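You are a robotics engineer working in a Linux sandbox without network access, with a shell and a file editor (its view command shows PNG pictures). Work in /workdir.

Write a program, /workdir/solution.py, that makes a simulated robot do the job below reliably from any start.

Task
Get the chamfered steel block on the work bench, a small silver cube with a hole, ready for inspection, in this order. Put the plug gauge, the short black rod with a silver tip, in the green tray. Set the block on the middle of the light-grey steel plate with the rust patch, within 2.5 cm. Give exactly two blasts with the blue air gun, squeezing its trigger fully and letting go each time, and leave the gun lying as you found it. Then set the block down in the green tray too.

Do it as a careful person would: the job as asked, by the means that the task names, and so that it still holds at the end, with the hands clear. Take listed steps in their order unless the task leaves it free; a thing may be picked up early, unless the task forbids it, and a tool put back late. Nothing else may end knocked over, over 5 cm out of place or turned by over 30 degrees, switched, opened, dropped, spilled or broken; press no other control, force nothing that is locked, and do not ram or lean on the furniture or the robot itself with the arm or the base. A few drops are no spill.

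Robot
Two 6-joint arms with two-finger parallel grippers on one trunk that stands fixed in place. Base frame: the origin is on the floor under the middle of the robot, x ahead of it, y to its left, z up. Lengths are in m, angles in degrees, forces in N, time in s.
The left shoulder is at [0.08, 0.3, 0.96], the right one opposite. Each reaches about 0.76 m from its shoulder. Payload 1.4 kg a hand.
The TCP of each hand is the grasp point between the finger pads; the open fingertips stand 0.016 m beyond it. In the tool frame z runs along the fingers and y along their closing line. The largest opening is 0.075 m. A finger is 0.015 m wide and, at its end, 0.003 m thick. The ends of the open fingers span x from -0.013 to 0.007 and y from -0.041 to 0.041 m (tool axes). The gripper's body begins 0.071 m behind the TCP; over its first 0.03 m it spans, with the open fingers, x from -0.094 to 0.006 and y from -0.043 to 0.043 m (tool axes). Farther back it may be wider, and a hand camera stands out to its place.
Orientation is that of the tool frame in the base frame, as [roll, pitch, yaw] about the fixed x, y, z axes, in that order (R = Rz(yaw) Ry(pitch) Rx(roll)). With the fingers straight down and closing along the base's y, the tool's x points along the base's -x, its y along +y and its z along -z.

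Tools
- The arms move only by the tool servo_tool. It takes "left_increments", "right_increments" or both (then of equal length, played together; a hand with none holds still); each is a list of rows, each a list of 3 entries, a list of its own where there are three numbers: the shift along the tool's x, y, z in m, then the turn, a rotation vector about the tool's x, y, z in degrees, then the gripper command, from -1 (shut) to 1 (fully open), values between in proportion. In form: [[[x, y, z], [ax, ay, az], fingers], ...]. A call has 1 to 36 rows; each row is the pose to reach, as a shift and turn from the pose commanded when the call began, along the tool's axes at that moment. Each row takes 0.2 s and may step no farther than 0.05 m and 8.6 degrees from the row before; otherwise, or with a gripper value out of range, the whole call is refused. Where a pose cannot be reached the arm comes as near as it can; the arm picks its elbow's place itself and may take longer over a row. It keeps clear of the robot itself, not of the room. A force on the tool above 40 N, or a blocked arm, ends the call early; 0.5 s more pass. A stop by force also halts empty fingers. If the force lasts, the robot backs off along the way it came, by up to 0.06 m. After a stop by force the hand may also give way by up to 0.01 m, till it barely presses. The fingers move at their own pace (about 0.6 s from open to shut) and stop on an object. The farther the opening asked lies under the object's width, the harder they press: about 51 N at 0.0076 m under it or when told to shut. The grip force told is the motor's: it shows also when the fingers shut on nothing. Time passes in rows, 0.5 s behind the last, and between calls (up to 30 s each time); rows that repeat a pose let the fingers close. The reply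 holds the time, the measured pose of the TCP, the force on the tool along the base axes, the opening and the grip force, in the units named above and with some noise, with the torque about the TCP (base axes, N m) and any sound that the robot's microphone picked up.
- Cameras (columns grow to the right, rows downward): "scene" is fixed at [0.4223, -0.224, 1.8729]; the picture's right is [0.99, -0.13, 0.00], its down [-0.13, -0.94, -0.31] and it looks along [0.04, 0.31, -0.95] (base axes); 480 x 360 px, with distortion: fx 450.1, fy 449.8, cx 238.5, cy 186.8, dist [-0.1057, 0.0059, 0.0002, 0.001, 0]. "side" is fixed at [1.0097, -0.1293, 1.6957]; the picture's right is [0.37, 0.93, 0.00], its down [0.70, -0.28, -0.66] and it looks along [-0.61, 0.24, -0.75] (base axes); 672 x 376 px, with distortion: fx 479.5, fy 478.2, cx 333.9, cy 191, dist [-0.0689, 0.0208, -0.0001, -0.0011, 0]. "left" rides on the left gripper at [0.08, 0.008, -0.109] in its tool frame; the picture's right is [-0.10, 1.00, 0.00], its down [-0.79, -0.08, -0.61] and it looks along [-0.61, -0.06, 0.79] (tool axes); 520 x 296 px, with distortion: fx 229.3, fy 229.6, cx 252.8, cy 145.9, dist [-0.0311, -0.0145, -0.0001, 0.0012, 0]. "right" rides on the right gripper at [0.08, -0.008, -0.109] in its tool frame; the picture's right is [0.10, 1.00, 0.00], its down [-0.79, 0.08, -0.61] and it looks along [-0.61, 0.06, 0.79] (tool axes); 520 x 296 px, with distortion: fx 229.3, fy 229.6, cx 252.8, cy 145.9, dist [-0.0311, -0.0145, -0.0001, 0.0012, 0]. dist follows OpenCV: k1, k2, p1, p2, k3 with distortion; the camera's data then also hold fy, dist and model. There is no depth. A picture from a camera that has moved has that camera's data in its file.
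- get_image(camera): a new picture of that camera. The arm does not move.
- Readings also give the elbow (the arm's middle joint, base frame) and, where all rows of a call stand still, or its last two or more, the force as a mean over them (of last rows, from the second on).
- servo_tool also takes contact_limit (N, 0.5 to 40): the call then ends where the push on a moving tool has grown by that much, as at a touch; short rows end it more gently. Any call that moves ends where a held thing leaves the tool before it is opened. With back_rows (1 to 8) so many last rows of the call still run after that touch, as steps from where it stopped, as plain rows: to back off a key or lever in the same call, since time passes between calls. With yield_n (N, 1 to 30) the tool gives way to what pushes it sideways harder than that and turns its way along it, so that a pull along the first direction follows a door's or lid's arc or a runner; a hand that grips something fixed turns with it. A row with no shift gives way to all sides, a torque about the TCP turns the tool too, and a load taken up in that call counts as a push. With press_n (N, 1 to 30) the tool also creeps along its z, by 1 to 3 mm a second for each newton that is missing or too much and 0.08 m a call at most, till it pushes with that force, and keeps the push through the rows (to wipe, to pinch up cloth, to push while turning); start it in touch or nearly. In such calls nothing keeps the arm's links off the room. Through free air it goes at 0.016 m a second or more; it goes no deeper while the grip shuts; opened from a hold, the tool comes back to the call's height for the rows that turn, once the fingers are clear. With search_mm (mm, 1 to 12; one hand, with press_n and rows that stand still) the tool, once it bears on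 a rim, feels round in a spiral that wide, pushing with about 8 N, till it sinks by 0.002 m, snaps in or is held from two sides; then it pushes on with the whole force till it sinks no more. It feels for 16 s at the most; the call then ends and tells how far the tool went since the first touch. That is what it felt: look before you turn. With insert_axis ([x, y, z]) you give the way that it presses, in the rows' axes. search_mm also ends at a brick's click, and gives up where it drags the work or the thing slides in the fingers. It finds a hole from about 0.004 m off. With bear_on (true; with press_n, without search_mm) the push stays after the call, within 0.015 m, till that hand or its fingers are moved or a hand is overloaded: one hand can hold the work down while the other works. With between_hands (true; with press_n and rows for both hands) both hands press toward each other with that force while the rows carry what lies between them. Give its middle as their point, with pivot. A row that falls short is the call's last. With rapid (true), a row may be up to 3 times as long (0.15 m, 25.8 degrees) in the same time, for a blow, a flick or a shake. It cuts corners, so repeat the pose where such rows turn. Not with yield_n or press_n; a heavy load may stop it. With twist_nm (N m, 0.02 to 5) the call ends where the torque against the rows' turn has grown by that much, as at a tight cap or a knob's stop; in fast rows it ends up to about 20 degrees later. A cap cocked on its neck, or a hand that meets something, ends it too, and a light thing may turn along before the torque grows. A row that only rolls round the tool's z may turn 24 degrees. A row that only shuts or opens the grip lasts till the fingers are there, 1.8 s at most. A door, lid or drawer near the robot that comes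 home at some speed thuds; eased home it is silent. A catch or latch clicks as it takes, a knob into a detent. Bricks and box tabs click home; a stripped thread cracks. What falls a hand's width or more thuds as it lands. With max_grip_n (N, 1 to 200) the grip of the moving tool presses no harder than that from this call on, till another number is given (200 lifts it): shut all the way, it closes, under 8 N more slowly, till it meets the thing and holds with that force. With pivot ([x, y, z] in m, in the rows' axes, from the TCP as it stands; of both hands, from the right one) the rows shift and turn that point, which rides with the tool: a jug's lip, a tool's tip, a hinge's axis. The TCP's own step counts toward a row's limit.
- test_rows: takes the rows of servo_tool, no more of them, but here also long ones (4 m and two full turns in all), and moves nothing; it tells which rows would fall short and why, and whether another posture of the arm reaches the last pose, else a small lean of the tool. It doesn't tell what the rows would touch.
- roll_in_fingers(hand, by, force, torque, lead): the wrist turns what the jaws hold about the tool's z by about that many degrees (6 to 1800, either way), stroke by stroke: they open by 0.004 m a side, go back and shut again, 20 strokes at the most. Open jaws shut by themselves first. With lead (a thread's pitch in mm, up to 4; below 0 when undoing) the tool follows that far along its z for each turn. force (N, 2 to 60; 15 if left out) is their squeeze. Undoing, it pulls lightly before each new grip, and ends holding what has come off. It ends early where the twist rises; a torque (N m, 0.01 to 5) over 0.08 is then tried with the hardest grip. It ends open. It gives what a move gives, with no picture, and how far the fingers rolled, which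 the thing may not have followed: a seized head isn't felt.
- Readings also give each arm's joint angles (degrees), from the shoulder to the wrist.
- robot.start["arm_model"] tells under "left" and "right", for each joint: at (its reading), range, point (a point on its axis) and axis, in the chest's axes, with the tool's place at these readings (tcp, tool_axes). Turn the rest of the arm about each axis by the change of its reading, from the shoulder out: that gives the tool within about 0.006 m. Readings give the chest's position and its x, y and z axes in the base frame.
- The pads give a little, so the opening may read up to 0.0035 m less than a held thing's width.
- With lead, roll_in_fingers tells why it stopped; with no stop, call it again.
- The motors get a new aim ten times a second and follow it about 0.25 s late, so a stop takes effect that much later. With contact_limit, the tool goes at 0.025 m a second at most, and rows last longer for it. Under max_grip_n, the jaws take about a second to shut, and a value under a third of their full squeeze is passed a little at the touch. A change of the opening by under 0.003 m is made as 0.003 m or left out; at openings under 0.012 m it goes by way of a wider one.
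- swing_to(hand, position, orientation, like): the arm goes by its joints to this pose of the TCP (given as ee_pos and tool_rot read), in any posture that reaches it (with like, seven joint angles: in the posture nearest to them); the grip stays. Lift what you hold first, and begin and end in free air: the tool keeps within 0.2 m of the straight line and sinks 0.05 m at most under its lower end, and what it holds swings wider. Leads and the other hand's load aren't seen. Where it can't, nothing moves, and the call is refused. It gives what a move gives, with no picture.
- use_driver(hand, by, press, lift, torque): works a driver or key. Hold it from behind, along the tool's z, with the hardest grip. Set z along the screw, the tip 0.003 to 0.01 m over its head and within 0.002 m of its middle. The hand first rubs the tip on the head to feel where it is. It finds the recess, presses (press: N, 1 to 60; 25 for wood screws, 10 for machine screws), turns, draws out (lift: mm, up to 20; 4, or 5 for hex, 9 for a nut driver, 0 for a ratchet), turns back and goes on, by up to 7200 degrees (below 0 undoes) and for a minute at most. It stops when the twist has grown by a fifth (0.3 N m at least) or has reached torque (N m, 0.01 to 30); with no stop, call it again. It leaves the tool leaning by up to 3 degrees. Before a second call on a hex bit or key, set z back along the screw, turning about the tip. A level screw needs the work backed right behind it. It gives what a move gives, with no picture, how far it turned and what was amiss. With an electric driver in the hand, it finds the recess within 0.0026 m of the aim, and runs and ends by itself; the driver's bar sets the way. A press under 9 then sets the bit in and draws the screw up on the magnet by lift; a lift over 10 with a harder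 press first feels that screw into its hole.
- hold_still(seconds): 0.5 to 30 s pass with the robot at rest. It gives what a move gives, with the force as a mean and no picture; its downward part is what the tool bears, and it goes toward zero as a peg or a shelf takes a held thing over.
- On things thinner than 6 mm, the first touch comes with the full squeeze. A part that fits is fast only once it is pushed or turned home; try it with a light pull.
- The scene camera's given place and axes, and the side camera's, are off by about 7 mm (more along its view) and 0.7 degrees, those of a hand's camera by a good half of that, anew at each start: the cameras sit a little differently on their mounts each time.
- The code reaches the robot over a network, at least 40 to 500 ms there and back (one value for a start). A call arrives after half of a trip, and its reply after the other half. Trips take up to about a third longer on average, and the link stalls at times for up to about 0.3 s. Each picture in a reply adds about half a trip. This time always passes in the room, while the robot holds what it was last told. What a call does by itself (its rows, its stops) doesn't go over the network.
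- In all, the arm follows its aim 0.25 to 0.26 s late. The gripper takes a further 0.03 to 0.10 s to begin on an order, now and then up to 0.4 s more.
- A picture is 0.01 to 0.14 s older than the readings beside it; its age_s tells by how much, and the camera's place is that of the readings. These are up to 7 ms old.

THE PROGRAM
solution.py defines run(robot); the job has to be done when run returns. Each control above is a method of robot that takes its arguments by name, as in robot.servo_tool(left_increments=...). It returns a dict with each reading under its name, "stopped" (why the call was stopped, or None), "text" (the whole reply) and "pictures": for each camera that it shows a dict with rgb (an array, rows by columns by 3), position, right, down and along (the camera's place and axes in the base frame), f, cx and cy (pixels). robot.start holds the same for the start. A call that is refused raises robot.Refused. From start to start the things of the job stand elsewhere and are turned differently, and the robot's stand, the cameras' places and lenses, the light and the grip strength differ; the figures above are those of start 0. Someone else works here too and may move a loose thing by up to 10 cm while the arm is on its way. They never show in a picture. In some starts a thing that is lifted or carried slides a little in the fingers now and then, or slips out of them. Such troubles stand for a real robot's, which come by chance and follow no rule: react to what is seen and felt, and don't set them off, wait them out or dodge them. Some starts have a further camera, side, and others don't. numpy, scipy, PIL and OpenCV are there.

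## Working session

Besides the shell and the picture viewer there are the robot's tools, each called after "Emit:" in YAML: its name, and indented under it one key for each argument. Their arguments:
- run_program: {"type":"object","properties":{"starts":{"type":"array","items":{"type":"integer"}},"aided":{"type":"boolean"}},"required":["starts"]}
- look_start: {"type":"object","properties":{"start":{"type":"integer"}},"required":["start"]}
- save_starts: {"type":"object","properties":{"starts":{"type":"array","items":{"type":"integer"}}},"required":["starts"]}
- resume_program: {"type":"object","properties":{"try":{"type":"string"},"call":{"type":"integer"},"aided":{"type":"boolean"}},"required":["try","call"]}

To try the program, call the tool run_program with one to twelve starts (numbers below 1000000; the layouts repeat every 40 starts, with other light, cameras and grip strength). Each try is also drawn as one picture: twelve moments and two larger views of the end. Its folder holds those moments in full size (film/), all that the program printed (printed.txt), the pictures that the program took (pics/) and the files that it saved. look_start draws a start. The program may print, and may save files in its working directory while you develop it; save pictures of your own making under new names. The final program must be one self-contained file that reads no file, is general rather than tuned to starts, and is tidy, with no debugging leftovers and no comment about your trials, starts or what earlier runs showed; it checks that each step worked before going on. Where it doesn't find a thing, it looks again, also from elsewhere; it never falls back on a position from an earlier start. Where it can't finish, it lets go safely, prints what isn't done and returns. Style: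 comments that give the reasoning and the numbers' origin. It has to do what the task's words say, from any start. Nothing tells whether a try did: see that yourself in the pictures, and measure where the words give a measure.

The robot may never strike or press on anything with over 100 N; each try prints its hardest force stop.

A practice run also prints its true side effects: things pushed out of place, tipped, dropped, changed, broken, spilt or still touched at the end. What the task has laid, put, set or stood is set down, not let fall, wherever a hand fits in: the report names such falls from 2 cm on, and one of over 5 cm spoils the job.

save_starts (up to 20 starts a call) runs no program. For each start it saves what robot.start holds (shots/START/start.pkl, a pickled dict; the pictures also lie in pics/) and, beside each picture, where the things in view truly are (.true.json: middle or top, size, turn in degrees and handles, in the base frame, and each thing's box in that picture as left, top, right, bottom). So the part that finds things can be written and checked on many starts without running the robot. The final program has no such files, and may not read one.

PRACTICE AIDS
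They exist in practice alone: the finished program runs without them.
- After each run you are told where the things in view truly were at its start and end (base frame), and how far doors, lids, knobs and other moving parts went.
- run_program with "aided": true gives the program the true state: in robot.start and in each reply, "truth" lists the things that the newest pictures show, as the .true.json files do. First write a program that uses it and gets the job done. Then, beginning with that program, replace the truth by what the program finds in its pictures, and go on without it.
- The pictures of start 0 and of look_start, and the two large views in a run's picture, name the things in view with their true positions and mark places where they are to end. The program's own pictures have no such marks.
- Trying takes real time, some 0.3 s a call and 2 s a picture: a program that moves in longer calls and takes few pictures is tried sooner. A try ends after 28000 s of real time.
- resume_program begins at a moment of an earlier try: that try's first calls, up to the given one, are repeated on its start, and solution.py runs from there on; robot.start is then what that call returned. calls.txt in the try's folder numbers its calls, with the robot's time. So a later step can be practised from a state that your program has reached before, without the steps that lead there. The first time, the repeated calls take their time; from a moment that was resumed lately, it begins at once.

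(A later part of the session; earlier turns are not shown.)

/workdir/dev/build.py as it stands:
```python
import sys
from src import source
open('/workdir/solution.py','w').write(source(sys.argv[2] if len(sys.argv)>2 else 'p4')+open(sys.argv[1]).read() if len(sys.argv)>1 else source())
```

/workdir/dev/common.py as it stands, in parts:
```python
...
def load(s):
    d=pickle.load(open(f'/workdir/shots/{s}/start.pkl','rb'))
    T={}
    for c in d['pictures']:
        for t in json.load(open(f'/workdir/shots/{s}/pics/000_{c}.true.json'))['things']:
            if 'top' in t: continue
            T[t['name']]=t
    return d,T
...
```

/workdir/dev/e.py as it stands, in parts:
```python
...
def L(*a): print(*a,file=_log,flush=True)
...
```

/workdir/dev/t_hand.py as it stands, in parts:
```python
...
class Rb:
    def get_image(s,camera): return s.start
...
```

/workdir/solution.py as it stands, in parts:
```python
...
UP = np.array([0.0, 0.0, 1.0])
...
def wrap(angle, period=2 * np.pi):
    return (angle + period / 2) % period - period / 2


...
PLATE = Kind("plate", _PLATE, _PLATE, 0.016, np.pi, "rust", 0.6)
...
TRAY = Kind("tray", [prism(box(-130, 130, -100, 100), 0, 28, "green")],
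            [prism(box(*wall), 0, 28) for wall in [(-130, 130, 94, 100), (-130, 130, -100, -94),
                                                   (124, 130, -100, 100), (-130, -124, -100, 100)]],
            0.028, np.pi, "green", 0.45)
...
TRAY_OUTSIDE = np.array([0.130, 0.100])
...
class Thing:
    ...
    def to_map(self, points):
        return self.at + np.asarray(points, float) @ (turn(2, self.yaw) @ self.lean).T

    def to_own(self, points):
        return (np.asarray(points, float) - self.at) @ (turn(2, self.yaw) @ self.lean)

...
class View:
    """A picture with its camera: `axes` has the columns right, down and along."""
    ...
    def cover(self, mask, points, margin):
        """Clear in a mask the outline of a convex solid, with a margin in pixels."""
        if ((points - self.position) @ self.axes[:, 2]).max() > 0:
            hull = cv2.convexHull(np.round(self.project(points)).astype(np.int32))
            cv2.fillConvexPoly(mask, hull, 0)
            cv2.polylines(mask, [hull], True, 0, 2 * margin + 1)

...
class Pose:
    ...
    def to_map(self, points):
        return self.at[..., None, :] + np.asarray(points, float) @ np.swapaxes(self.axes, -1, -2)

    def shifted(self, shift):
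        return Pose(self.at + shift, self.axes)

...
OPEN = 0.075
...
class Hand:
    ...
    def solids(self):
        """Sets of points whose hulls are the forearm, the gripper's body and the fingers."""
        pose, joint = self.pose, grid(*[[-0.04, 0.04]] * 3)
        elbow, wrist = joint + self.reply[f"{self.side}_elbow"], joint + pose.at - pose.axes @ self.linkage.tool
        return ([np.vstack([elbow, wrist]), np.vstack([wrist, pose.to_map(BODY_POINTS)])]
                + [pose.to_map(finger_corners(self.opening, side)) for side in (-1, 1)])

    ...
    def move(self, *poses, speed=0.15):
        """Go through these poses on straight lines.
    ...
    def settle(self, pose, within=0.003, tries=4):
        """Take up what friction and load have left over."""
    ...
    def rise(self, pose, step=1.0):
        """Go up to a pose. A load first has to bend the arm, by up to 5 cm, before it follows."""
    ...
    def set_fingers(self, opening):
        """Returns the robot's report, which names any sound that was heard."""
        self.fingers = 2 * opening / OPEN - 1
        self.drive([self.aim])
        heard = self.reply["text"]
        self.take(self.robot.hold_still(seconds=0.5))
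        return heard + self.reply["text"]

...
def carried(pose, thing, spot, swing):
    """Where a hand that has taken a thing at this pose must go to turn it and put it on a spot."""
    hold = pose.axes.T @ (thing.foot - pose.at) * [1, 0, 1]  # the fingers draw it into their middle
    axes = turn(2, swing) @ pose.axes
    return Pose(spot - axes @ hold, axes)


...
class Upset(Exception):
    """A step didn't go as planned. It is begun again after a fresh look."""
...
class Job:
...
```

```bash
cd /workdir/src; cat p6*.py; cat ../dev/rep.py
```

```text
# ---------------------------------------------------------------------------------------------
# The job
# ---------------------------------------------------------------------------------------------

class Upset(Exception):
    """A step didn't go as planned. It is begun again after a fresh look."""


def unhindered(stopped):
    if stopped:
        raise Upset(stopped)


class Job:
    KINDS = (PLATE, TRAY, GUN, GAUGE, BLOCK)  # what may lie underneath is found first
    TRAVEL = BENCH + 0.13                     # an empty hand passes over the vice at this height
    # Outward turns of an arm from which its camera sees the bench, the middle of it first.
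    LOOKOUTS = np.array([-32, -10, -50, 12]) * DEG

    def __init__(self, robot):
        self.robot = robot
        self.hands = [Hand(robot, side) for side in ("left", "right")]
        self.scene = self.gun_as_found = None
        self.things = {}
        self.backdrops = {}
        self.doubted = {}  # where things lay when they last seemed to have been moved
        self.missed = []   # poses at which a grasp has failed
        self.drags = self.spreads = self.blasts = 0

    def all_but(self, kind=None):
        return [thing for thing in self.things.values() if thing.kind is not kind]

    # Finding things

    def scene_view(self):
        view = View(self.robot.get_image(camera="scene")["pictures"]["scene"])
        for hand in self.hands:
            for solid in hand.solids():
                view.cover(view.clear, solid, 1)
        return view

    def hand_view(self, hand, outward):
        """A wide stretch of bench as a hand sees it, or None if it can't tell where it is."""
        hand.move(hand.posture(outward, 0.5, BENCH + 0.14, 35 * DEG))
        view, known = hand.look(self.scene, self.all_but())
        hand.park()
        return view if known else None

    def views(self):
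        """Pictures to search in: from above, again with the arms farther back, then from the hands."""
        for outward in (20 * DEG, 50 * DEG):
            for hand in self.hands:
                hand.park(outward)
            self.scene = self.scene_view()
            yield self.scene
        yield from filter(None, (self.hand_view(hand, outward) for outward in self.LOOKOUTS for hand in self.hands))

    def fit(self, view, thing):
        if thing.kind in (BLOCK, GAUGE):
            supports = [self.things[kind] for kind in self.KINDS[:self.KINDS.index(thing.kind)] if kind in self.things]
            for _ in range(2):  # if it lies higher than thought, it is nearer along the line of sight
                level, sight = thing.at[2], view.position - thing.at
                thing = rested(thing, supports)
                thing = refine(view, replace(thing, at=thing.at + sight * [1, 1, 0] * (thing.at[2] - level) / sight[2]))
            return thing
        return refine(view, thing)

    def find(self, view, kind):
        """Look for a thing where it was last, and then everywhere. Returns it, or None."""
        bonus = np.zeros_like(view.grey)
        if view is self.scene and kind in self.backdrops:
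            bonus = 0.25 * self.backdrops[kind].presence(view)

        def likeness(fit):
            return fit.score * (two_toned(view, fit) if kind is GAUGE else 1)

        def merit(fit):
            under = bonus[view.silhouette(fit)]
            return likeness(fit) + under.sum() / max(under.size, 1)

        last = self.things.get(kind)
        fits = [self.fit(view, last)] if last else []
        # From one picture to the next, the score of a thing at rest changes by less than 0.08.
        if not fits or likeness(fits[0]) < max(last.score, kind.least + 0.15) - 0.08:
            fits += [self.fit(view, guess) for guess in likely_places(view, kind, bonus)]
        return max([fit for fit in fits if likeness(fit) > kind.least], key=merit, default=None)

    def survey(self):
        """Draw the hands back and find all things anew."""
        missing = list(self.KINDS)
        for view in self.views():
            for thing in filter(None, (self.find(view, kind) for kind in tuple(missing))):
                missing.remove(thing.kind)
                self.things[thing.kind] = thing
                self.backdrops.setdefault(thing.kind, Backdrop(self.scene, thing)).update(self.scene, thing)
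            if not missing:
                return
        self.things.pop(missing[0], None)
        raise Unfinished(f"the {missing[0].name} is nowhere to be seen")

    def calibrate(self, hand):
        if not any(self.hand_view(hand, outward) for outward in self.LOOKOUTS):
            raise Unfinished(f"the {hand.side} hand doesn't recognise the bench")

    def doubt(self, thing):
        """Break the step off for a new survey, unless the last one has already put the same
        doubt to rest: then the thing is merely hard to see with the arm out."""
        if thing.kind not in self.doubted or gap(self.doubted[thing.kind], thing) > 0.004:
            self.doubted[thing.kind] = thing
            raise Upset(f"the {thing.kind.name} isn't where it was")

    def confirm_from_above(self, thing):
        """Check that nobody has moved a thing since the last survey."""
        fit = refine(self.scene_view(), thing)
        if fit.score < 0.75 * thing.score or gap(fit, thing) > 0.004:
            self.doubt(thing)

    def confirm_half_hidden(self, thing):
        """The same where an arm hides much of the thing's outline: it counts as moved only if
        that outline fits clearly better somewhere else."""
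        view = self.scene_view()
        found = self.find(view, thing.kind)
        if found and found.score > best_fit(view, thing, 0.006, 0.001, span(4 * DEG, DEG)).score + 0.2:
            self.doubt(thing)

    def confirm(self, hand, thing):
        """Check that a thing is still where the hand is heading.

        A steep hand sees it well. A flat one sees little more than its side, which scores from
        0.3 to 0.5, while the bare bench stays under 0.3. The scene camera has the last word.
        """
        view, _ = hand.look(self.scene, self.all_but())
        fit = best_fit(view, thing, 0.012, 0.001, span(8 * DEG, 2 * DEG))
        if 0.3 < fit.score < 0.52:
            self.confirm_half_hidden(thing)
        elif fit.score < 0.52 or gap(fit, thing) > 0.009:
            self.confirm_from_above(thing)

    def rests(self, kind, target):
        if kind not in self.things or target not in self.things:
            return False
        thing, under = self.things[kind], self.things[target]
        if target is PLATE:  # 25 mm are allowed; the rest is left for the error of measuring
            return gap(thing, under) < 0.017
        return thing.at[2] < TRAY_FLOOR + MM and (abs(under.to_own(thing.vertices)[:, :2]) < TRAY_OUTSIDE).all()

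    # Handling

    def come_to(self, hand, pose, thing, opening=OPEN):
        """Bring the hand to a pose by a thing. The last stretch goes one way only, since the
        joints' friction throws the hand off by up to a centimetre whenever they turn back."""
        hover = pose.backed(APPROACH)
        unhindered(hand.move(hover.at_height(max(self.TRAVEL, hover.at[2] + 0.02))))
        for back in (APPROACH, 0.04):
            unhindered(hand.move(pose.backed(back), speed=0.1))
            self.confirm(hand, thing)
        if opening < OPEN:
            hand.set_fingers(opening)
        for back in (0.022, 0.010, 0, 0, 0):
            goal = pose.backed(back)
            if np.linalg.norm(hand.pose.at - goal.at) > 0.004 or hand.pose.angle_to(goal) > 1.5 * DEG:
                unhindered(hand.move(goal, speed=0.05))
            # In free air, friction holds the hand 15 mm above its command at the most.
            if hand.sag < -0.025 and hand.pose.at[2] > pose.at[2] + 0.006:
                self.missed.append(pose)
                raise Upset("the fingers came down on something")

    def carry(self, plan, thing):
        hand = plan.hand
        self.come_to(hand, plan.grasp, thing, plan.opening)
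        hand.set_fingers(0)
        # The gauge's tip is 5 mm thinner than its handle; a leaning block is up to 14 mm wider.
        if not -0.009 < hand.opening - thing.kind.width < (0.016 if thing.kind is BLOCK else 0.004):
            self.missed.append(plan.grasp)
            raise Upset(f"the fingers didn't close on the {thing.kind.name}")
        taken, placed = hand.pose, carried(hand.pose, thing, plan.spot, plan.swing)
        load = hand.as_load(thing)
        slid = self.bring_over(hand, placed, load)
        try:
            self.confirm_half_hidden(plan.target)
        except Upset:  # the one place known to be free is where it came from
            self.bring_over(hand, taken, load)
            raise
        unhindered(hand.move(placed.shifted((slid + 0.008) * UP), speed=0.05))
        self.things[thing.kind] = replace(thing, at=plan.spot, yaw=thing.yaw + plan.swing)
        unhindered(hand.bear_down(placed, 0.012))
        hand.relax()
        hand.set_fingers(min(hand.opening + RELEASE, OPEN))

    def bring_over(self, hand, goal, load):
        """Carry a load until it is over a goal. Returns how far it has slid in the fingers.

        That, and the arm's sag, which changes with its reach, are made up for every 7 cm.
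        """
        hold, slid, before = -(load.vertices @ goal.axes[2]).min(), 0.0, np.inf
        for _ in range(12):
            height = carrying_height(hand, goal, hold + slid, self.all_but(load.kind))
            # As the arm bends, it also draws the load back. Short steps keep that to a few mm.
            unhindered(hand.rise(hand.pose.at_height(height), step=0.014))
            seen, left = hand.slide(load), np.linalg.norm((goal.at - hand.pose.at)[:2])
            if seen > slid + 0.007:  # less than that is within the error of the grasp
                slid = seen
            elif 0.012 < left < before - 0.003:  # at the end of its reach the arm gets no nearer
                before = left
                unhindered(hand.move(hand.pose.towards(goal, 1 / np.ceil(left / 0.07)).at_height(height)))
            else:
                break
        return slid

    def drag(self, hand, pose, way):
        """Draw the block along the bench with one fingertip on its top."""
        self.come_to(hand, pose.shifted(0.012 * UP), self.things[BLOCK])
        self.drags += 1
        unhindered(hand.bear_down(pose, 0.045))
        pressed = hand.pose
        count = int(np.linalg.norm(way) / 0.012) + 1
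        for piece in range(1, count + 1):
            unhindered(hand.move(pressed.shifted(way * piece / count), speed=0.03))
            if hand.pose.at[2] < pressed.at[2] - 0.005:  # the finger is sliding over the edge
                break
        hand.relax()

    def spread(self, hand, pose):
        """Ease the plate or the tray off the gauge, by a centimetre or so, with the backs of the fingers."""
        self.come_to(hand, pose, self.things[GAUGE], opening=0)
        self.spreads += 1
        for opening in (0.025, 0.035, 0.045, 0.025):
            hand.set_fingers(opening)

    def withdraw(self, hand):
        """Set down what the hand may still hold, and go straight up, so that the fingers don't
        scrape along what they have let go."""
        if hand.fingers == -1:
            if hand.opening > 0.008:
                hand.bear_down(hand.pose, 0.014)
                hand.relax()
            hand.set_fingers(min(hand.opening + RELEASE, OPEN))
        if hand.pose.at[2] < BENCH + 0.09:
            hand.rise(hand.pose.shifted(0.045 * UP))
        if hand.fingers < 1:
            hand.set_fingers(OPEN)

    # Steps

    def plan(self, thing, target):
        plans = transfers(self.hands, thing, target, self.all_but(), self.missed)
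        if thing.kind is GAUGE and target.kind is TRAY:  # the block has to go in there as well
            at = self.things[PLATE].to_map([0, 0, PLATE.height])
            block = Thing(BLOCK, at, nearest(self.hands, target).bearing(at))
            later = transfers(self.hands, block, target, self.all_but(GAUGE))
            if later:
                leave_room(plans, later)
        return min(plans, key=lambda plan: plan.cost, default=None)

    def put(self, kind, target):
        """Take a thing to the target, or first make that possible."""
        thing = self.things[kind]
        plan = self.plan(thing, self.things[target])
        if not plan and target is TRAY and not self.rests(kind, PLATE):  # the other hand may pass it on
            plan = self.plan(thing, self.things[PLATE])
        # A plan costs 1 to 4 where there is ample room and reach.
        cost, on_bench = plan.cost if plan else np.inf, thing.at[2] < TRAY_FLOOR
        if on_bench and kind is BLOCK and (not plan or (cost > 7 and self.drags < 3)):
            way_out = plan_drag(self.hands, thing, self.all_but(BLOCK))
            if way_out:
                return self.drag(*way_out)
        if on_bench and kind is GAUGE and cost > 5 and self.spreads < 2:
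            way_out = plan_spread(self.hands, thing, self.all_but())
            if way_out:
                return self.spread(*way_out)
        if not plan:
            raise Unfinished(f"no hand can take the {kind.name} to the {target.name}")
        return self.carry(plan, thing)

    def blow(self):
        gun = self.things[GUN]
        plan = plan_squeeze(self.hands, gun, self.all_but())
        if not plan:
            raise Unfinished("no hand can get at the air gun's trigger")
        hand, pose = plan
        self.come_to(hand, pose, gun)
        self.confirm_from_above(self.things[BLOCK])
        # The squeeze pulls the soft arm aside, and a hand may have brushed the hose before. While
        # the gun is held it is therefore put back as it was found, unless that is so far off that
        # someone else must have moved it. Letting go turns it by about -5 degrees.
        found = self.gun_as_found if gap(self.gun_as_found, gun) < 0.06 else gun
        home = Pose(found.to_map(gun.to_own(pose.at)), turn(2, found.yaw - gun.yaw + 5 * DEG) @ pose.axes)
        while self.blasts < 2:
            # The trigger clicks at the end of its travel. Handle and trigger together then
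            # measure about 37 mm here, against 53 mm at rest and 24 mm for the handle alone.
            squeezed = "click" in hand.set_fingers(0) or 0.031 < hand.opening < 0.041
            if squeezed:
                self.blasts += 1
                hand.settle(home)
            hand.set_fingers(OPEN)
            if not squeezed:
                raise Upset("the trigger didn't go home")
        # The trigger's spring throws the handle against its finger, which would rub the gun round
        # on the way up. Half of the 22 mm that the fingers have to spare takes it clear.
        hand.settle(home.shifted(-0.010 * home.axes[:, 1]))

    def steps_left(self):
        """What the last survey shows still to be done, in order, each with the way to do it."""
        blown = self.blasts >= 2
        steps = [("plug gauge into the tray", self.rests(GAUGE, TRAY), partial(self.put, GAUGE, TRAY)),
                 ("block onto the plate", blown or self.rests(BLOCK, PLATE), partial(self.put, BLOCK, PLATE)),
                 ("two blasts", blown, self.blow),
                 ("block into the tray", blown and self.rests(BLOCK, TRAY), partial(self.put, BLOCK, TRAY))]
        return {name: step for name, done, step in steps if not done}

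    def do(self):
        self.survey()
        self.gun_as_found = self.things[GUN]
        for hand in self.hands:
            self.calibrate(hand)
        for _ in range(24):  # six goes for each step
            steps = list(self.steps_left().values())
            if not steps:
                return
            try:
                steps[0]()
            except (Upset, self.robot.Refused) as upset:
                print("Looking again:", upset)
            for hand in self.hands:
                self.withdraw(hand)
            self.survey()
        if self.steps_left():
            raise Unfinished("too many goes have failed")

    def stand_clear(self):
        for hand in self.hands:
            with suppress(self.robot.Refused):
                self.withdraw(hand)
                hand.park()


def run(robot):
    job = Job(robot)
    try:
        job.do()
    except (Unfinished, robot.Refused) as why:
        job.stand_clear()
        print(f"Stopped, because {why}. Not done: {', '.join(job.steps_left()) or 'the last check'}.")
    else:
        print("Done: the plug gauge and the block are in the tray, and two blasts were given.")
"""short digest of runs: python3 rep.py first [last]"""
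import sys,glob,re
a=int(sys.argv[1]); b=int(sys.argv[2]) if len(sys.argv)>2 else 9999
for d in sorted(glob.glob('/workdir/runs/*_start*'),key=lambda d:int(d.split('/')[-1].split('_')[0])):
    n=int(d.split('/')[-1].split('_')[0])
    if not a<=n<=b: continue
    try: Ls=open(d+'/log.txt').read().splitlines()
    except OSError: print(d,'no log'); continue
    o=[]; gun=[]
    for i,l in enumerate(Ls):
        l=l.strip()
        if l.startswith('PLAN'):
            if l.startswith('PLAN block tray') and Ls[i+1].startswith('PLAN plug'): continue
            m=re.match(r'PLAN (\w+).* (\w+) (left|right) cost (\S+) tilt (\d+)',l)
            o.append(f'[{m[1][0]}>{m[2][0]} {m[3][0]} c{m[4]} t{m[5]}]' if m else '[NONE]')
        elif l.startswith(('DRAG','GUN','SPREAD')): o.append('['+l+']')
        elif l.startswith('!!'): o.append(l[:90])
        elif l.startswith('above'): o.append('ab'+l.split()[-3]+'/'+l.split()[-1])
        elif l.startswith('FIND'): o.append('F'+(re.search(r' s(\d\.\d+)',l)[1]+'/'+l.split()[-1] if 'None' not in l else 'none'))
        elif l.startswith('look False'): o.append('LOOKFAIL')
        elif l.startswith('fit'): o.append(re.search(r's(\d\.\d+)',l)[1])
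        elif l.startswith('fingers 0 '): o.append('op'+re.search(r'op (\S+)',l)[1])
        elif l.startswith('slide'): o.append(l.split()[1]+'^'+l.split()[3][1:])
        elif l.startswith('down'): o.append('dz'+l.split('dz ')[1])
        elif l.startswith('SOUND'): o.append('<'+l[13:30]+'>')
        elif l.startswith('SURVEY'):
            m=re.search(r'air gun \[(.*?)\] (\S+)',l); gun.append(m[2])
    print(d.split('/')[-1],' '.join(o),'gunyaw',gun[:1],gun[-1:])
```

```bash
cd /workdir/dev; cat t_gap.py; cat rim.py; cat > gap.py <<'EOF'

# ---- practice harness: lay the gauge against the tray's wall or the plate's edge, then let the program fetch it
import pickle
_bo=Job.bring_over; _done=[]
def _bring(j,hand,goal,load):
    if _done: return _bo(j,hand,goal,load)
    _done.append(1); taken=hand.pose; thing=j.things[load.kind]
    rng=np.random.default_rng(int(hand.robot.start['pictures']['scene']['rgb'].sum()))
    plate=j.things[PLATE]; tray=j.things[TRAY]
    s=np.sign(plate.to_own(tray.at)[1]); fw=np.sign(np.cos(plate.yaw))
    spot=plate.to_map([fw*rng.uniform(-.01,.025),s*rng.uniform(.058,.063),.030]); yaw=plate.yaw
    mode='plate'
    if rng.random()<0.65:
        mode='tray'
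        o=tray.to_own(spot); k=np.argmax(abs(o[:2])-TRAY_OUTSIDE)
        o[k]=np.sign(o[k])*(TRAY_OUTSIDE[k]+rng.uniform(.010,.013)); o[2]=.036
        spot=tray.to_map(o); yaw=tray.yaw+(np.pi/2 if k==0 else 0)
    L('HARNESS',mode)
    head=np.arctan2(taken.axes[1,2],taken.axes[0,2])
    p=carried(taken,thing,spot,wrap(yaw-head,np.pi))
    hand.rise(taken.shifted(UP*.037)); hand.move(p.shifted(UP*.012)); hand.settle(p.shifted(UP*.012)); hand.move(p,speed=.05); hand.settle(p)
    hand.set_fingers(min(hand.opening+.012,OPEN))
    raise Upset('practice drop')
Job.bring_over=_bring
_n=[0]
def _scene_view(j):
    r=j.robot.get_image(camera='scene'); v=View(r['pictures']['scene']); _n[0]+=1
    for h in j.hands:
        for so in h.solids(): v.cover(v.clear,so,1)
    tr=[t for t in r.get('truth',[]) if 'centre' in t and t['name'] in('plug gauge','chamfered steel block','steel plate','green tray','air blow gun')]
    L('TRUTH',' | '.join(f"{t['name'][-5:]} {(np.array(t['centre'])*1000).round()} {t['yaw']} tilt {t.get('tilt')}" for t in tr if t['name'][-5:] in('gauge',' tray','plate')))
    return v
Job.scene_view=_scene_view
_sl=Job.steps_left
Job.steps_left=lambda j:{k:v for k,v in _sl(j).items() if 'gauge' in k}
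EOF
cat log.py gap.py > e.py; python3 build.py e.py p9; python3 -c "import ast;ast.parse(open('/workdir/solution.py').read())"
```

```text
"""offline: for gauge poses all over the channel, is there a plan or a way out?"""
import sys
from multiprocessing import Pool
from src import source
exec(source('p9'))
from common import load
N={'steel plate':(PLATE,90),'green tray':(TRAY,0),'air blow gun':(GUN,-2),'plug gauge':(GAUGE,180),'chamfered steel block':(BLOCK,0)}
class Rb: pass
def one(s):
    rng=np.random.default_rng(s)
    d,T=load(s); rb=Rb(); rb.start=d; j=Job(rb); o=[]
    j.things={k:Thing(k,np.array([*T[n]['centre'][:2],PLATE_TOP if k is GAUGE else BENCH]),(T[n]['yaw']+dy)*DEG) for n,(k,dy) in N.items()}
    plate,tray=j.things[PLATE],j.things[TRAY]; sg=np.sign(plate.to_own(tray.at)[1]); y0=j.things[GAUGE].yaw
    for mode in ('plate','tray'):
        x=rng.uniform(-.01,.04)*np.sign(np.cos(plate.yaw-y0))
        yaw=y0 if mode=='plate' else y0+wrap(tray.yaw-y0,np.pi/2)
        ys=np.arange(.059,.2,.001); ok=[]
        for y in ys:
            g=Thing(GAUGE,plate.to_map([x,sg*y,0]),yaw)
            pts=g.to_map(grid(span(.045,.015),[-.0085,.0085],[.005]))
            if tray.distance(pts).min()<0.001: break
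            if plate.distance(pts).min()>0: ok.append(g)
        if not ok: o.append('-'); continue
        g=ok[0] if mode=='plate' else ok[-1]; j.things[GAUGE]=g
        ps=transfers(j.hands,g,tray,j.all_but()); c=min([p.cost for p in ps],default=np.inf)
        w=plan_spread(j.hands,g,j.all_but())
        o.append(f"{mode[0]} c{c:.0f} "+(f"{w[0].side[0]}{np.arccos(-w[1].axes[2,2])/DEG:.0f}/{g.to_own(w[1].at)[0]*1000:.0f}" if w else 'NONE'))
    return f'{s}: '+', '.join(o)
print(' | '.join(Pool(2).map(one,[int(a) for a in sys.argv[1:]] or range(40))))

# ---- practice harness: let the block fall near the tray's rim, again and again
import pickle
_bo=Job.bring_over; _S=dict(n=0,want=False,rng=None,pics=0)
def _bring(j,hand,goal,load):
    tray=j.things[TRAY]
    if not (_S['want'] and load.kind is BLOCK and j.rests(BLOCK,PLATE)): return _bo(j,hand,goal,load)
    _S['want']=False; _S['n']+=1; rng=_S['rng']
    hold=-(load.vertices@goal.axes[2]).min(); height=carrying_height(hand,goal,hold,j.all_but(BLOCK))
    hand.rise(hand.pose.at_height(height),step=0.014)
    off=rng.uniform(-.024,.024); st=hand.pose
    us=np.linspace(0,1,200); ins=np.array([(TRAY_OUTSIDE-.003-abs(tray.to_own(st.towards(goal,u).to_map([load.vertices.mean(0)])[0])[:2])).min() for u in us])
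    u=us[np.argmax(ins>off)]; p=st.towards(goal,u).at_height(height)
    hand.move(p); hand.settle(p,within=.005,tries=2)
    c=hand.pose.to_map([load.vertices.mean(0)])[0]
    L('DROP',_S['n'],'inside %.0f'%((TRAY_OUTSIDE-.003-abs(tray.to_own(c)[:2])).min()*1000),'yaw %.0f'%(wrap(hand.pose.heading-tray.yaw,np.pi/2)/DEG))
    hand.set_fingers(min(hand.opening+.008,OPEN)); hand.fingers=-1; hand.opening=0
    raise Upset('practice drop')
Job.bring_over=_bring
_svw=Job.scene_view
def _scene_view(j):
    r=j.robot.get_image(camera='scene'); v=View(r['pictures']['scene'])
    for h in j.hands:
        for so in h.solids(): v.cover(v.clear,so,1)
    if all(h.pose.at[0]<.4 for h in j.hands):
        _S['pics']+=1
        tr=[t for t in r.get('truth',[]) if 'centre' in t and t['name'] in('plug gauge','chamfered steel block','steel plate','green tray','air blow gun')]
        pickle.dump(dict(pic=r['pictures']['scene'],truth=tr,drop=_S['n'],things={k.name:(t.at,t.yaw,t.score) for k,t in j.things.items()}),open(f"scene{_S['pics']:02d}.pkl",'wb'))
        L('TRUTH',[{k:v for k,v in t.items() if k not in('name','box')} for t in tr if t['name'][-5:]=='block'])
    return v
Job.scene_view=_scene_view
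def _steps(j):
    if _S['rng'] is None: _S['rng']=np.random.default_rng()
    if BLOCK not in j.things: return {'lost':None}
    if not j.rests(GAUGE,TRAY): return {'g':partial(j.put,GAUGE,TRAY)}
    if j.rests(BLOCK,TRAY) or not _S.get('go'):
        if _S['n']>=DROPS: return {}
        _S['go']=False
        if not j.rests(BLOCK,PLATE): return {'p':partial(j.put,BLOCK,PLATE)}
        _S['go']=_S['want']=True
    return {'t':partial(j.put,BLOCK,TRAY)}
Job.steps_left=_steps
DROPS=4
```

Emit:
run_program:
  starts: [6,1,13,26,9,17]
  aided: true

```text
start 6: the program ran to its end; ended at 280 s after 157 calls; force stops 0; side effects: none; picture: runs/037_start6/film.png
truly, at the start (base frame, m): plug gauge middle [0.51, -0.05, 0.925], turned 180.0 degrees; green tray middle [0.581, 0.146, 0.914], turned -14.0 degrees; chamfered steel block middle [0.661, -0.151, 0.918], turned -111.0 degrees; steel plate middle [0.51, -0.05, 0.908], turned -90.0 degrees; blue air gun trigger middle [0.536, -0.23, 0.91], turned to -0.0 degrees (shut 0.0, open 14.0); green tray top [0.581, 0.146, 0.902], turned -15.0 degrees; steel slug middle [0.471, 0.43, 0.908], turned 180.0 degrees; scrap tin middle [0.49, 0.43, 0.93], turned -180.0 degrees; steel slug middle [0.49, 0.449, 0.908], turned -180.0 degrees; air blow gun middle [0.503, -0.245, 0.911], turned -4.0 degrees; steel slug middle [0.509, 0.43, 0.908], turned 180.0 degrees; wire brush middle [0.58, 0.61, 0.92], turned -100.0 degrees; vice jaw middle [0.738, 0.31, 0.943], slid to 0.0 (shut -0.03, open 0.052)
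truly, at the end (base frame, m): plug gauge middle [0.605, 0.11, 0.912], turned 161.0 degrees; green tray middle [0.584, 0.16, 0.914], turned -14.0 degrees; chamfered steel block middle [0.661, -0.151, 0.918], turned -111.0 degrees; steel plate middle [0.508, -0.054, 0.908], turned -92.0 degrees; blue air gun trigger middle [0.536, -0.23, 0.91], turned to -0.0 degrees (shut 0.0, open 14.0); green tray top [0.584, 0.16, 0.902], turned -15.0 degrees; steel slug middle [0.471, 0.43, 0.908], turned 180.0 degrees; scrap tin middle [0.49, 0.43, 0.93], turned -180.0 degrees; steel slug middle [0.49, 0.449, 0.908], turned -180.0 degrees; steel slug middle [0.509, 0.43, 0.908], turned 180.0 degrees; air blow gun middle [0.503, -0.245, 0.911], turned -4.0 degrees; wire brush middle [0.58, 0.61, 0.92], turned -100.0 degrees; vice jaw middle [0.738, 0.31, 0.943], slid to 0.0 (shut -0.03, open 0.052)
truly, parts that move: blue air gun trigger turns from 0 (shut) to 14 (open) degrees: -0 at the start, -0 to -0 on the way, -0 at the end; vice jaw slides from -30 (shut) to 52 (open) mm: 0 at the start, 0 to 0 on the way, 0 at the end; vice crank turns from 0 (shut) to 360 (open) degrees: 0 at the start, 0 to 0 on the way, 0 at the end
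Looking again: practice drop
Done: the plug gauge and the block are in the tray, and two blasts were given.

start 1: the program ran to its end; ended at 302 s after 144 calls; force stops 0; side effects: none; picture: runs/037_start1/film.png
truly, at the start (base frame, m): plug gauge middle [0.51, 0.0, 0.925], turned 180.0 degrees; green tray middle [0.603, 0.192, 0.914], turned -10.0 degrees; chamfered steel block middle [0.673, -0.093, 0.918], turned 134.0 degrees; steel plate middle [0.51, 0.0, 0.908], turned -90.0 degrees; blue air gun trigger middle [0.536, -0.18, 0.91], turned to -0.0 degrees (shut 0.0, open 14.0); green tray top [0.603, 0.192, 0.902], turned -11.0 degrees; steel slug middle [0.471, 0.48, 0.908], turned 180.0 degrees; steel slug middle [0.49, 0.461, 0.908], turned 180.0 degrees; air blow gun middle [0.503, -0.195, 0.911], turned -4.0 degrees; scrap tin middle [0.49, 0.48, 0.93], turned -180.0 degrees; steel slug middle [0.49, 0.499, 0.908], turned -180.0 degrees; wire brush middle [0.58, 0.66, 0.92], turned -100.0 degrees; vice jaw middle [0.738, 0.36, 0.943], slid to 0.0 (shut -0.03, open 0.052)
truly, at the end (base frame, m): plug gauge middle [0.614, 0.142, 0.912], turned 172.0 degrees; green tray middle [0.628, 0.187, 0.914], turned -5.0 degrees; chamfered steel block middle [0.673, -0.093, 0.918], turned 134.0 degrees; steel plate middle [0.506, -0.013, 0.908], turned -97.0 degrees; blue air gun trigger middle [0.536, -0.18, 0.91], turned to -0.0 degrees (shut 0.0, open 14.0); green tray top [0.628, 0.187, 0.902], turned -6.0 degrees; steel slug middle [0.471, 0.48, 0.908], turned 180.0 degrees; scrap tin middle [0.49, 0.48, 0.93], turned -180.0 degrees; steel slug middle [0.49, 0.461, 0.908], turned 180.0 degrees; steel slug middle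 [0.49, 0.499, 0.908], turned -180.0 degrees; air blow gun middle [0.503, -0.195, 0.911], turned -4.0 degrees; wire brush middle [0.58, 0.66, 0.92], turned -100.0 degrees; vice jaw middle [0.738, 0.36, 0.943], slid to 0.0 (shut -0.03, open 0.052)
truly, parts that move: blue air gun trigger turns from 0 (shut) to 14 (open) degrees: -0 at the start, -0 to -0 on the way, -0 at the end; vice jaw slides from -30 (shut) to 52 (open) mm: 0 at the start, 0 to 0 on the way, 0 at the end; vice crank turns from 0 (shut) to 360 (open) degrees: 0 at the start, 0 to 0 on the way, 0 at the end
Looking again: practice drop
Looking again: the fingers came down on something
Done: the plug gauge and the block are in the tray, and two blasts were given.

start 13: the program ran to its end; ended at 227 s after 141 calls; force stops 0; side effects: none; picture: runs/037_start13/film.png
truly, at the start (base frame, m): plug gauge middle [0.51, 0.0, 0.925], turned 180.0 degrees; green tray middle [0.554, 0.2, 0.914], turned -180.0 degrees; chamfered steel block middle [0.611, -0.121, 0.918], turned -59.0 degrees; steel plate middle [0.51, 0.0, 0.908], turned -90.0 degrees; blue air gun trigger middle [0.536, -0.18, 0.91], turned to -0.0 degrees (shut 0.0, open 14.0); green tray top [0.554, 0.2, 0.902], turned 179.0 degrees; air blow gun middle [0.503, -0.195, 0.911], turned -4.0 degrees; scrap tin middle [0.49, 0.48, 0.93], turned -180.0 degrees; wire brush middle [0.58, 0.66, 0.92], turned -100.0 degrees; vice jaw middle [0.738, 0.36, 0.943], slid to 0.0 (shut -0.03, open 0.052)
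truly, at the end (base frame, m): plug gauge middle [0.602, 0.164, 0.912], turned 177.0 degrees; green tray middle [0.555, 0.206, 0.914], turned -179.0 degrees; chamfered steel block middle [0.611, -0.121, 0.918], turned -59.0 degrees; steel plate middle [0.51, -0.002, 0.908], turned -91.0 degrees; blue air gun trigger middle [0.536, -0.18, 0.91], turned to -0.0 degrees (shut 0.0, open 14.0); green tray top [0.555, 0.206, 0.902], turned 180.0 degrees; scrap tin middle [0.49, 0.48, 0.93], turned -180.0 degrees; air blow gun middle [0.503, -0.195, 0.911], turned -4.0 degrees; wire brush middle [0.58, 0.66, 0.92], turned -100.0 degrees; vice jaw middle [0.738, 0.36, 0.943], slid to 0.0 (shut -0.03, open 0.052)
truly, parts that move: blue air gun trigger turns from 0 (shut) to 14 (open) degrees: -0 at the start, -0 to -0 on the way, -0 at the end; vice jaw slides from -30 (shut) to 52 (open) mm: 0 at the start, 0 to 0 on the way, 0 at the end; vice crank turns from 0 (shut) to 360 (open) degrees: 0 at the start, 0 to 0 on the way, 0 at the end
Looking again: the plug gauge isn't where it was
Looking again: practice drop
Done: the plug gauge and the block are in the tray, and two blasts were given.

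start 26: the program ran to its end; ended at 246 s after 137 calls; force stops 0; side effects: none; picture: runs/037_start26/film.png
truly, at the start (base frame, m): plug gauge middle [0.51, -0.05, 0.925], turned 180.0 degrees; green tray middle [0.551, 0.146, 0.914], turned 1.0 degrees; chamfered steel block middle [0.671, -0.196, 0.918], turned 120.0 degrees; steel plate middle [0.51, -0.05, 0.908], turned -90.0 degrees; blue air gun trigger middle [0.547, -0.245, 0.91], turned to -0.0 degrees (shut 0.0, open 14.0); green tray top [0.551, 0.146, 0.902], turned 0.0 degrees; steel slug middle [0.471, 0.43, 0.908], turned 180.0 degrees; steel slug middle [0.49, 0.411, 0.908], turned 180.0 degrees; scrap tin middle [0.49, 0.43, 0.93], turned -180.0 degrees; steel slug middle [0.49, 0.449, 0.908], turned -180.0 degrees; steel slug middle [0.509, 0.43, 0.908], turned 180.0 degrees; air blow gun middle [0.511, -0.243, 0.911], turned -30.0 degrees; wire brush middle [0.58, 0.61, 0.92], turned -100.0 degrees; vice jaw middle [0.738, 0.31, 0.943], slid to 0.0 (shut -0.03, open 0.052)
truly, at the end (base frame, m): plug gauge middle [0.596, 0.104, 0.912], turned 169.0 degrees; green tray middle [0.551, 0.151, 0.914], turned -1.0 degrees; chamfered steel block middle [0.671, -0.196, 0.918], turned 120.0 degrees; steel plate middle [0.512, -0.056, 0.908], turned -87.0 degrees; blue air gun trigger middle [0.547, -0.245, 0.91], turned to -0.0 degrees (shut 0.0, open 14.0); green tray top [0.551, 0.151, 0.902], turned -2.0 degrees; steel slug middle [0.471, 0.43, 0.908], turned 180.0 degrees; scrap tin middle [0.49, 0.43, 0.93], turned -180.0 degrees; steel slug middle [0.49, 0.411, 0.908], turned 180.0 degrees; steel slug middle [0.49, 0.449, 0.908], turned -180.0 degrees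; steel slug middle [0.509, 0.43, 0.908], turned 180.0 degrees; air blow gun middle [0.511, -0.243, 0.911], turned -30.0 degrees; wire brush middle [0.58, 0.61, 0.92], turned -100.0 degrees; vice jaw middle [0.738, 0.31, 0.943], slid to 0.0 (shut -0.03, open 0.052)
truly, parts that move: blue air gun trigger turns from 0 (shut) to 14 (open) degrees: -0 at the start, -0 to -0 on the way, -0 at the end; vice jaw slides from -30 (shut) to 52 (open) mm: 0 at the start, 0 to 0 on the way, 0 at the end; vice crank turns from 0 (shut) to 360 (open) degrees: 0 at the start, 0 to 0 on the way, 0 at the end
Looking again: practice drop
Looking again: the plug gauge isn't where it was
Done: the plug gauge and the block are in the tray, and two blasts were given.

start 9: the program ran to its end; ended at 203 s after 125 calls; force stops 0; side effects: none; picture: runs/037_start9/film.png
truly, at the start (base frame, m): plug gauge middle [0.51, 0.0, 0.925], turned 180.0 degrees; green tray middle [0.601, 0.185, 0.914], turned -1.0 degrees; chamfered steel block middle [0.52, -0.102, 0.918], turned -102.0 degrees; steel plate middle [0.51, 0.0, 0.908], turned -90.0 degrees; blue air gun trigger middle [0.536, -0.18, 0.91], turned to -0.0 degrees (shut 0.0, open 14.0); green tray top [0.601, 0.185, 0.902], turned -2.0 degrees; scrap tin middle [0.49, 0.48, 0.93], turned -180.0 degrees; air blow gun middle [0.503, -0.195, 0.911], turned -4.0 degrees; wire brush middle [0.58, 0.66, 0.92], turned -100.0 degrees; vice jaw middle [0.738, 0.36, 0.943], slid to 0.0 (shut -0.03, open 0.052)
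truly, at the end (base frame, m): plug gauge middle [0.571, 0.16, 0.912], turned 173.0 degrees; green tray middle [0.601, 0.185, 0.914], turned -1.0 degrees; chamfered steel block middle [0.52, -0.102, 0.918], turned -102.0 degrees; steel plate middle [0.511, -0.003, 0.908], turned -88.0 degrees; blue air gun trigger middle [0.536, -0.18, 0.91], turned to -0.0 degrees (shut 0.0, open 14.0); green tray top [0.601, 0.185, 0.902], turned -2.0 degrees; scrap tin middle [0.49, 0.48, 0.93], turned -180.0 degrees; air blow gun middle [0.503, -0.195, 0.911], turned -4.0 degrees; wire brush middle [0.58, 0.66, 0.92], turned -100.0 degrees; vice jaw middle [0.738, 0.36, 0.943], slid to 0.0 (shut -0.03, open 0.052)
truly, parts that move: blue air gun trigger turns from 0 (shut) to 14 (open) degrees: -0 at the start, -0 to -0 on the way, -0 at the end; vice jaw slides from -30 (shut) to 52 (open) mm: 0 at the start, 0 to 0 on the way, 0 at the end; vice crank turns from 0 (shut) to 360 (open) degrees: 0 at the start, 0 to 0 on the way, 0 at the end
Looking again: practice drop
Looking again: stopped in row 1 (left hand): the held thing left the tool; the commanded pose is now the measured one
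Done: the plug gauge and the block are in the tray, and two blasts were given.

start 17: the program ran to its end; ended at 261 s after 131 calls; force stops 0; side effects: none; picture: runs/037_start17/film.png
truly, at the start (base frame, m): plug gauge middle [0.61, 0.05, 0.925], turned 180.0 degrees; green tray middle [0.633, 0.25, 0.914], turned -1.0 degrees; chamfered steel block middle [0.739, -0.059, 0.918], turned -78.0 degrees; steel plate middle [0.61, 0.05, 0.908], turned -90.0 degrees; blue air gun trigger middle [0.636, -0.13, 0.91], turned to -0.0 degrees (shut 0.0, open 14.0); green tray top [0.633, 0.25, 0.902], turned -2.0 degrees; air blow gun middle [0.603, -0.145, 0.911], turned -4.0 degrees; steel slug middle [0.59, 0.511, 0.908], turned 180.0 degrees; steel slug middle [0.571, 0.53, 0.908], turned 180.0 degrees; scrap tin middle [0.59, 0.53, 0.93], turned -180.0 degrees; steel slug middle [0.609, 0.53, 0.908], turned 180.0 degrees; steel slug middle [0.59, 0.549, 0.908], turned -180.0 degrees
truly, at the end (base frame, m): plug gauge middle [0.59, 0.212, 0.912], turned 171.0 degrees; green tray middle [0.634, 0.256, 0.914], turned -3.0 degrees; chamfered steel block middle [0.739, -0.059, 0.918], turned -78.0 degrees; steel plate middle [0.61, 0.049, 0.908], turned -89.0 degrees; blue air gun trigger middle [0.636, -0.13, 0.91], turned to -0.0 degrees (shut 0.0, open 14.0); green tray top [0.634, 0.256, 0.902], turned -4.0 degrees; steel slug middle [0.571, 0.53, 0.908], turned 180.0 degrees; steel slug middle [0.59, 0.511, 0.908], turned 180.0 degrees; scrap tin middle [0.59, 0.53, 0.93], turned -180.0 degrees; steel slug middle [0.59, 0.549, 0.908], turned -180.0 degrees; steel slug middle [0.609, 0.53, 0.908], turned 180.0 degrees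; air blow gun middle [0.603, -0.145, 0.911], turned -4.0 degrees; wire brush middle [0.68, 0.71, 0.92], turned -100.0 degrees
truly, parts that move: blue air gun trigger turns from 0 (shut) to 14 (open) degrees: -0 at the start, -0 to -0 on the way, -0 at the end; vice jaw slides from -30 (shut) to 52 (open) mm: 0 at the start, 0 to 0 on the way, 0 at the end
Looking again: practice drop
Done: the plug gauge and the block are in the tray, and two blasts were given.
```

```bash
cd /workdir/dev; python3 rep.py 37; for d in ../runs/037*; do echo $d; grep -E "HARNESS|TRUTH" $d/log.txt | cut -c1-220; done
```

```text
037_start9 [p>t l c1.1 t35] 0.66 0.60 op14.6 !! put practice drop [NONE] [NONE] [SPREAD left tilt 30 at [-76.   3.  21.]] 0.75 LOOKFAIL 0.63 op0.0 [p>t l c14.1 t30] [SPREAD left tilt 30 at [-76.   3.  21.]] 0.77 0.58 op0.0 [p>t l c12.4 t30] 0.65 0.60 op11.9 0^45 0^44 15^44 !! put stopped in row 1 (left hand): the held thing left the tool; the commanded pose is n gunyaw ['354'] ['354']
037_start17 [p>t l c1.3 t40] 0.79 0.77 op15.1 !! put practice drop [NONE] [NONE] [SPREAD left tilt 30 at [-76.   5.  21.]] 0.85 0.83 op0.0 [p>t l c11.4 t44] [SPREAD left tilt 30 at [-76.  11.  21.]] 0.85 0.81 op0.0 [p>t l c7.0 t35] 0.81 0.79 op16.9 0^46 1^43 0^44 F0.77/0 dz-1.7 gunyaw ['357'] ['357']
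037_start26 [p>t l c1.1 t35] 0.80 0.76 op14.7 !! put practice drop [p>t l c9.4 t35] [SPREAD left tilt 30 at [-76.  -2.  21.]] 0.80 0.76 op0.0 [p>t l c4.9 t30] 0.56 ab1.02/29 !! put the plug gauge isn't where it was [p>t l c6.4 t40] [SPREAD left tilt 30 at [-74. -18.  21.]] 0.78 0.77 op0.0 [p>t l c6.3 t30] 0.72 0.70 op16.8 2^43 2^52 2^47 F0.75/1 dz-0.0 gunyaw ['330'] ['329']
037_start6 [p>t l c1.1 t40] 0.73 0.75 op17.0 !! put practice drop Fnone F0.92/100 [p>t l c8.8 t30] [SPREAD left tilt 44 at [ 62. -16.  20.]] 0.59 0.54 op0.0 Fnone F0.90/1 [p>t l c9.8 t35] [SPREAD left tilt 40 at [64. -7. 21.]] 0.62 0.52 Fnone op0.0 [p>t l c5.2 t35] 0.79 0.74 op17.0 1^47 1^51 1^48 F0.80/2 dz0.4 gunyaw ['355'] ['355']
037_start1 [p>t l c1.1 t35] 0.79 0.83 op14.8 !! put practice drop Fnone F0.92/89 [p>t l c9.9 t30] [SPREAD left tilt 40 at [64. -8. 21.]] 0.55 0.61 op2.6 !! put the fingers came down on something Fnone F0.85/21 [NONE] [NONE] [SPREAD left tilt 40 at [64. -7. 21.]] 0.64 0.51 Fnone op0.0 [p>t l c5.3 t35] [SPREAD None] 0.79 0.74 op16.9 6^47 3^54 0^40 F0.83/1 dz0.3 gunyaw ['353'] ['353']
037_start13 [p>t l c0.9 t30] 0.81 0.11 ab0.64/20 !! put the plug gauge isn't where it was [p>t l c0.9 t30] 0.63 0.62 op16.9 !! put practice drop [NONE] [NONE] [SPREAD left tilt 35 at [64.  2. 21.]] 0.59 0.54 op0.0 [p>t l c14.9 t35] [SPREAD left tilt 30 at [64.  5. 21.]] 0.62 0.47 Fnone op0.0 [p>t l c8.5 t35] 0.68 0.61 op11.8 10^43 5^55 9^62 1^58 F0.61/3 dz-0.5 gunyaw ['357'] ['354']
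../runs/037_start1
TRUTH gauge [510.   0. 925.] 180.0 tilt 0 |  tray [603. 192. 914.] -10.0 tilt 0 | plate [510.   0. 908.] -90.0 tilt 0
HARNESS tray
TRUTH gauge [516.  90. 908.] 164.0 tilt 30 |  tray [603. 192. 914.] -10.0 tilt 0 | plate [510.   0. 908.] -90.0 tilt 0
TRUTH gauge [516.  90. 908.] 164.0 tilt 30 |  tray [603. 192. 914.] -10.0 tilt 0 | plate [510.   0. 908.] -90.0 tilt 0
TRUTH gauge [519.  71. 908.] 177.0 tilt 30 |  tray [624. 174. 914.] -3.0 tilt 0 | plate [510.   0. 908.] -90.0 tilt 0
TRUTH gauge [519.  71. 908.] 177.0 tilt 30 |  tray [624. 174. 914.] -3.0 tilt 0 | plate [510.   0. 908.] -90.0 tilt 0
TRUTH gauge [519.  71. 908.] 177.0 tilt 30 |  tray [624. 174. 914.] -3.0 tilt 0 | plate [510.   0. 908.] -90.0 tilt 0
TRUTH gauge [519.  71. 908.] 177.0 tilt 30 |  tray [628. 187. 914.] -5.0 tilt 0 | plate [506. -13. 908.] -97.0 tilt 0
TRUTH gauge [610. 140. 945.] 172.0 tilt 30 |  tray [628. 187. 914.] -5.0 tilt 0 | plate [506. -13. 908.] -97.0 tilt 0
TRUTH gauge [614. 142. 912.] 172.0 tilt 30 |  tray [628. 187. 914.] -5.0 tilt 0 | plate [506. -13. 908.] -97.0 tilt 0
../runs/037_start13
TRUTH gauge [510.   0. 925.] 180.0 tilt 0 |  tray [554. 200. 914.] -180.0 tilt 0 | plate [510.   0. 908.] -90.0 tilt 0
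TRUTH gauge [512.  31. 924.] -173.0 tilt 30 |  tray [554. 200. 914.] -180.0 tilt 0 | plate [510.   0. 908.] -90.0 tilt 0
TRUTH gauge [512.  31. 924.] -173.0 tilt 30 |  tray [554. 200. 914.] -180.0 tilt 0 | plate [510.   0. 908.] -90.0 tilt 0
HARNESS tray
TRUTH gauge [511.  88. 908.] -179.0 tilt 30 |  tray [554. 200. 914.] -180.0 tilt 0 | plate [510.   0. 908.] -90.0 tilt 0
TRUTH gauge [511.  88. 908.] -179.0 tilt 30 |  tray [554. 205. 914.] -180.0 tilt 0 | plate [510.  -2. 908.] -91.0 tilt 0
TRUTH gauge [511.  88. 908.] -179.0 tilt 30 |  tray [554. 205. 914.] -180.0 tilt 0 | plate [510.  -2. 908.] -91.0 tilt 0
TRUTH gauge [511.  88. 908.] -179.0 tilt 30 |  tray [555. 206. 914.] -179.0 tilt 0 | plate [510.  -2. 908.] -91.0 tilt 0
TRUTH gauge [588. 167. 944.] 177.0 tilt 32 |  tray [555. 206. 914.] -179.0 tilt 0 | plate [510.  -2. 908.] -91.0 tilt 0
TRUTH gauge [602. 164. 912.] 177.0 tilt 30 |  tray [555. 206. 914.] -179.0 tilt 0 | plate [510.  -2. 908.] -91.0 tilt 0
../runs/037_start17
TRUTH gauge [610.  50. 925.] 180.0 tilt 0 |  tray [633. 250. 914.] -1.0 tilt 0 | plate [610.  50. 908.] -90.0 tilt 0
HARNESS plate
TRUTH gauge [620. 132. 908.] 180.0 tilt 90 |  tray [633. 250. 914.] -1.0 tilt 0 | plate [610.  50. 908.] -90.0 tilt 0
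TRUTH gauge [620. 132. 908.] 180.0 tilt 90 |  tray [633. 253. 914.] -2.0 tilt 0 | plate [610.  49. 908.] -89.0 tilt 0
TRUTH gauge [620. 132. 908.] 180.0 tilt 90 |  tray [634. 256. 914.] -3.0 tilt 0 | plate [610.  49. 908.] -89.0 tilt 0
TRUTH gauge [588. 212. 953.] 171.0 tilt 91 |  tray [634. 256. 914.] -3.0 tilt 0 | plate [610.  49. 908.] -89.0 tilt 0
TRUTH gauge [590. 212. 912.] 171.0 tilt 90 |  tray [634. 256. 914.] -3.0 tilt 0 | plate [610.  49. 908.] -89.0 tilt 0
../runs/037_start26
TRUTH gauge [510. -50. 925.] 180.0 tilt 0 |  tray [551. 146. 914.] 1.0 tilt 0 | plate [510. -50. 908.] -90.0 tilt 0
HARNESS tray
TRUTH gauge [517.  22. 908.] -171.0 tilt 30 |  tray [551. 146. 914.] 1.0 tilt 0 | plate [510. -50. 908.] -90.0 tilt 0
TRUTH gauge [517.  22. 908.] -171.0 tilt 30 |  tray [551. 150. 914.] -1.0 tilt 0 | plate [512. -55. 908.] -87.0 tilt 0
TRUTH gauge [547.  20. 908.] -171.0 tilt 30 |  tray [551. 150. 914.] -1.0 tilt 0 | plate [512. -55. 908.] -87.0 tilt 0
TRUTH gauge [547.  20. 908.] -171.0 tilt 30 |  tray [551. 150. 914.] -1.0 tilt 0 | plate [512. -55. 908.] -87.0 tilt 0
TRUTH gauge [547.  20. 908.] -171.0 tilt 30 |  tray [551. 150. 914.] -1.0 tilt 0 | plate [512. -56. 908.] -87.0 tilt 0
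TRUTH gauge [596. 108. 955.] 170.0 tilt 31 |  tray [551. 151. 914.] -1.0 tilt 0 | plate [512. -56. 908.] -87.0 tilt 0
TRUTH gauge [596. 104. 912.] 169.0 tilt 30 |  tray [551. 151. 914.] -1.0 tilt 0 | plate [512. -56. 908.] -87.0 tilt 0
../runs/037_start6
TRUTH gauge [510. -50. 925.] 180.0 tilt 0 |  tray [581. 146. 914.] -14.0 tilt 0 | plate [510. -50. 908.] -90.0 tilt 0
HARNESS tray
TRUTH gauge [515.  49. 908.] 168.0 tilt 30 |  tray [581. 148. 914.] -14.0 tilt 0 | plate [510. -50. 908.] -90.0 tilt 0
TRUTH gauge [515.  49. 908.] 168.0 tilt 30 |  tray [581. 148. 914.] -14.0 tilt 0 | plate [510. -50. 908.] -90.0 tilt 0
TRUTH gauge [515.  49. 908.] 168.0 tilt 30 |  tray [583. 157. 914.] -14.0 tilt 0 | plate [508. -54. 908.] -92.0 tilt 0
TRUTH gauge [515.  49. 908.] 168.0 tilt 30 |  tray [583. 157. 914.] -14.0 tilt 0 | plate [508. -54. 908.] -92.0 tilt 0
TRUTH gauge [515.  49. 908.] 168.0 tilt 30 |  tray [583. 157. 914.] -14.0 tilt 0 | plate [508. -54. 908.] -92.0 tilt 0
TRUTH gauge [515.  49. 908.] 168.0 tilt 30 |  tray [584. 160. 914.] -14.0 tilt 0 | plate [508. -54. 908.] -92.0 tilt 0
TRUTH gauge [597. 112. 955.] 161.0 tilt 31 |  tray [584. 160. 914.] -14.0 tilt 0 | plate [508. -54. 908.] -92.0 tilt 0
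TRUTH gauge [605. 110. 912.] 161.0 tilt 30 |  tray [584. 160. 914.] -14.0 tilt 0 | plate [508. -54. 908.] -92.0 tilt 0
../runs/037_start9
TRUTH gauge [510.   0. 925.] 180.0 tilt 0 |  tray [601. 185. 914.] -1.0 tilt 0 | plate [510.   0. 908.] -90.0 tilt 0
HARNESS tray
TRUTH gauge [520.  64. 908.] 178.0 tilt 90 |  tray [601. 185. 914.] -1.0 tilt 0 | plate [510.   0. 908.] -90.0 tilt 0
TRUTH gauge [520.  64. 908.] 178.0 tilt 90 |  tray [601. 185. 914.] -1.0 tilt 0 | plate [510.  -2. 908.] -89.0 tilt 0
TRUTH gauge [520.  64. 908.] 178.0 tilt 90 |  tray [601. 185. 914.] -1.0 tilt 0 | plate [511.  -3. 908.] -88.0 tilt 0
TRUTH gauge [571. 160. 912.] 173.0 tilt 90 |  tray [601. 185. 914.] -1.0 tilt 0 | plate [511.  -3. 908.] -88.0 tilt 0
```

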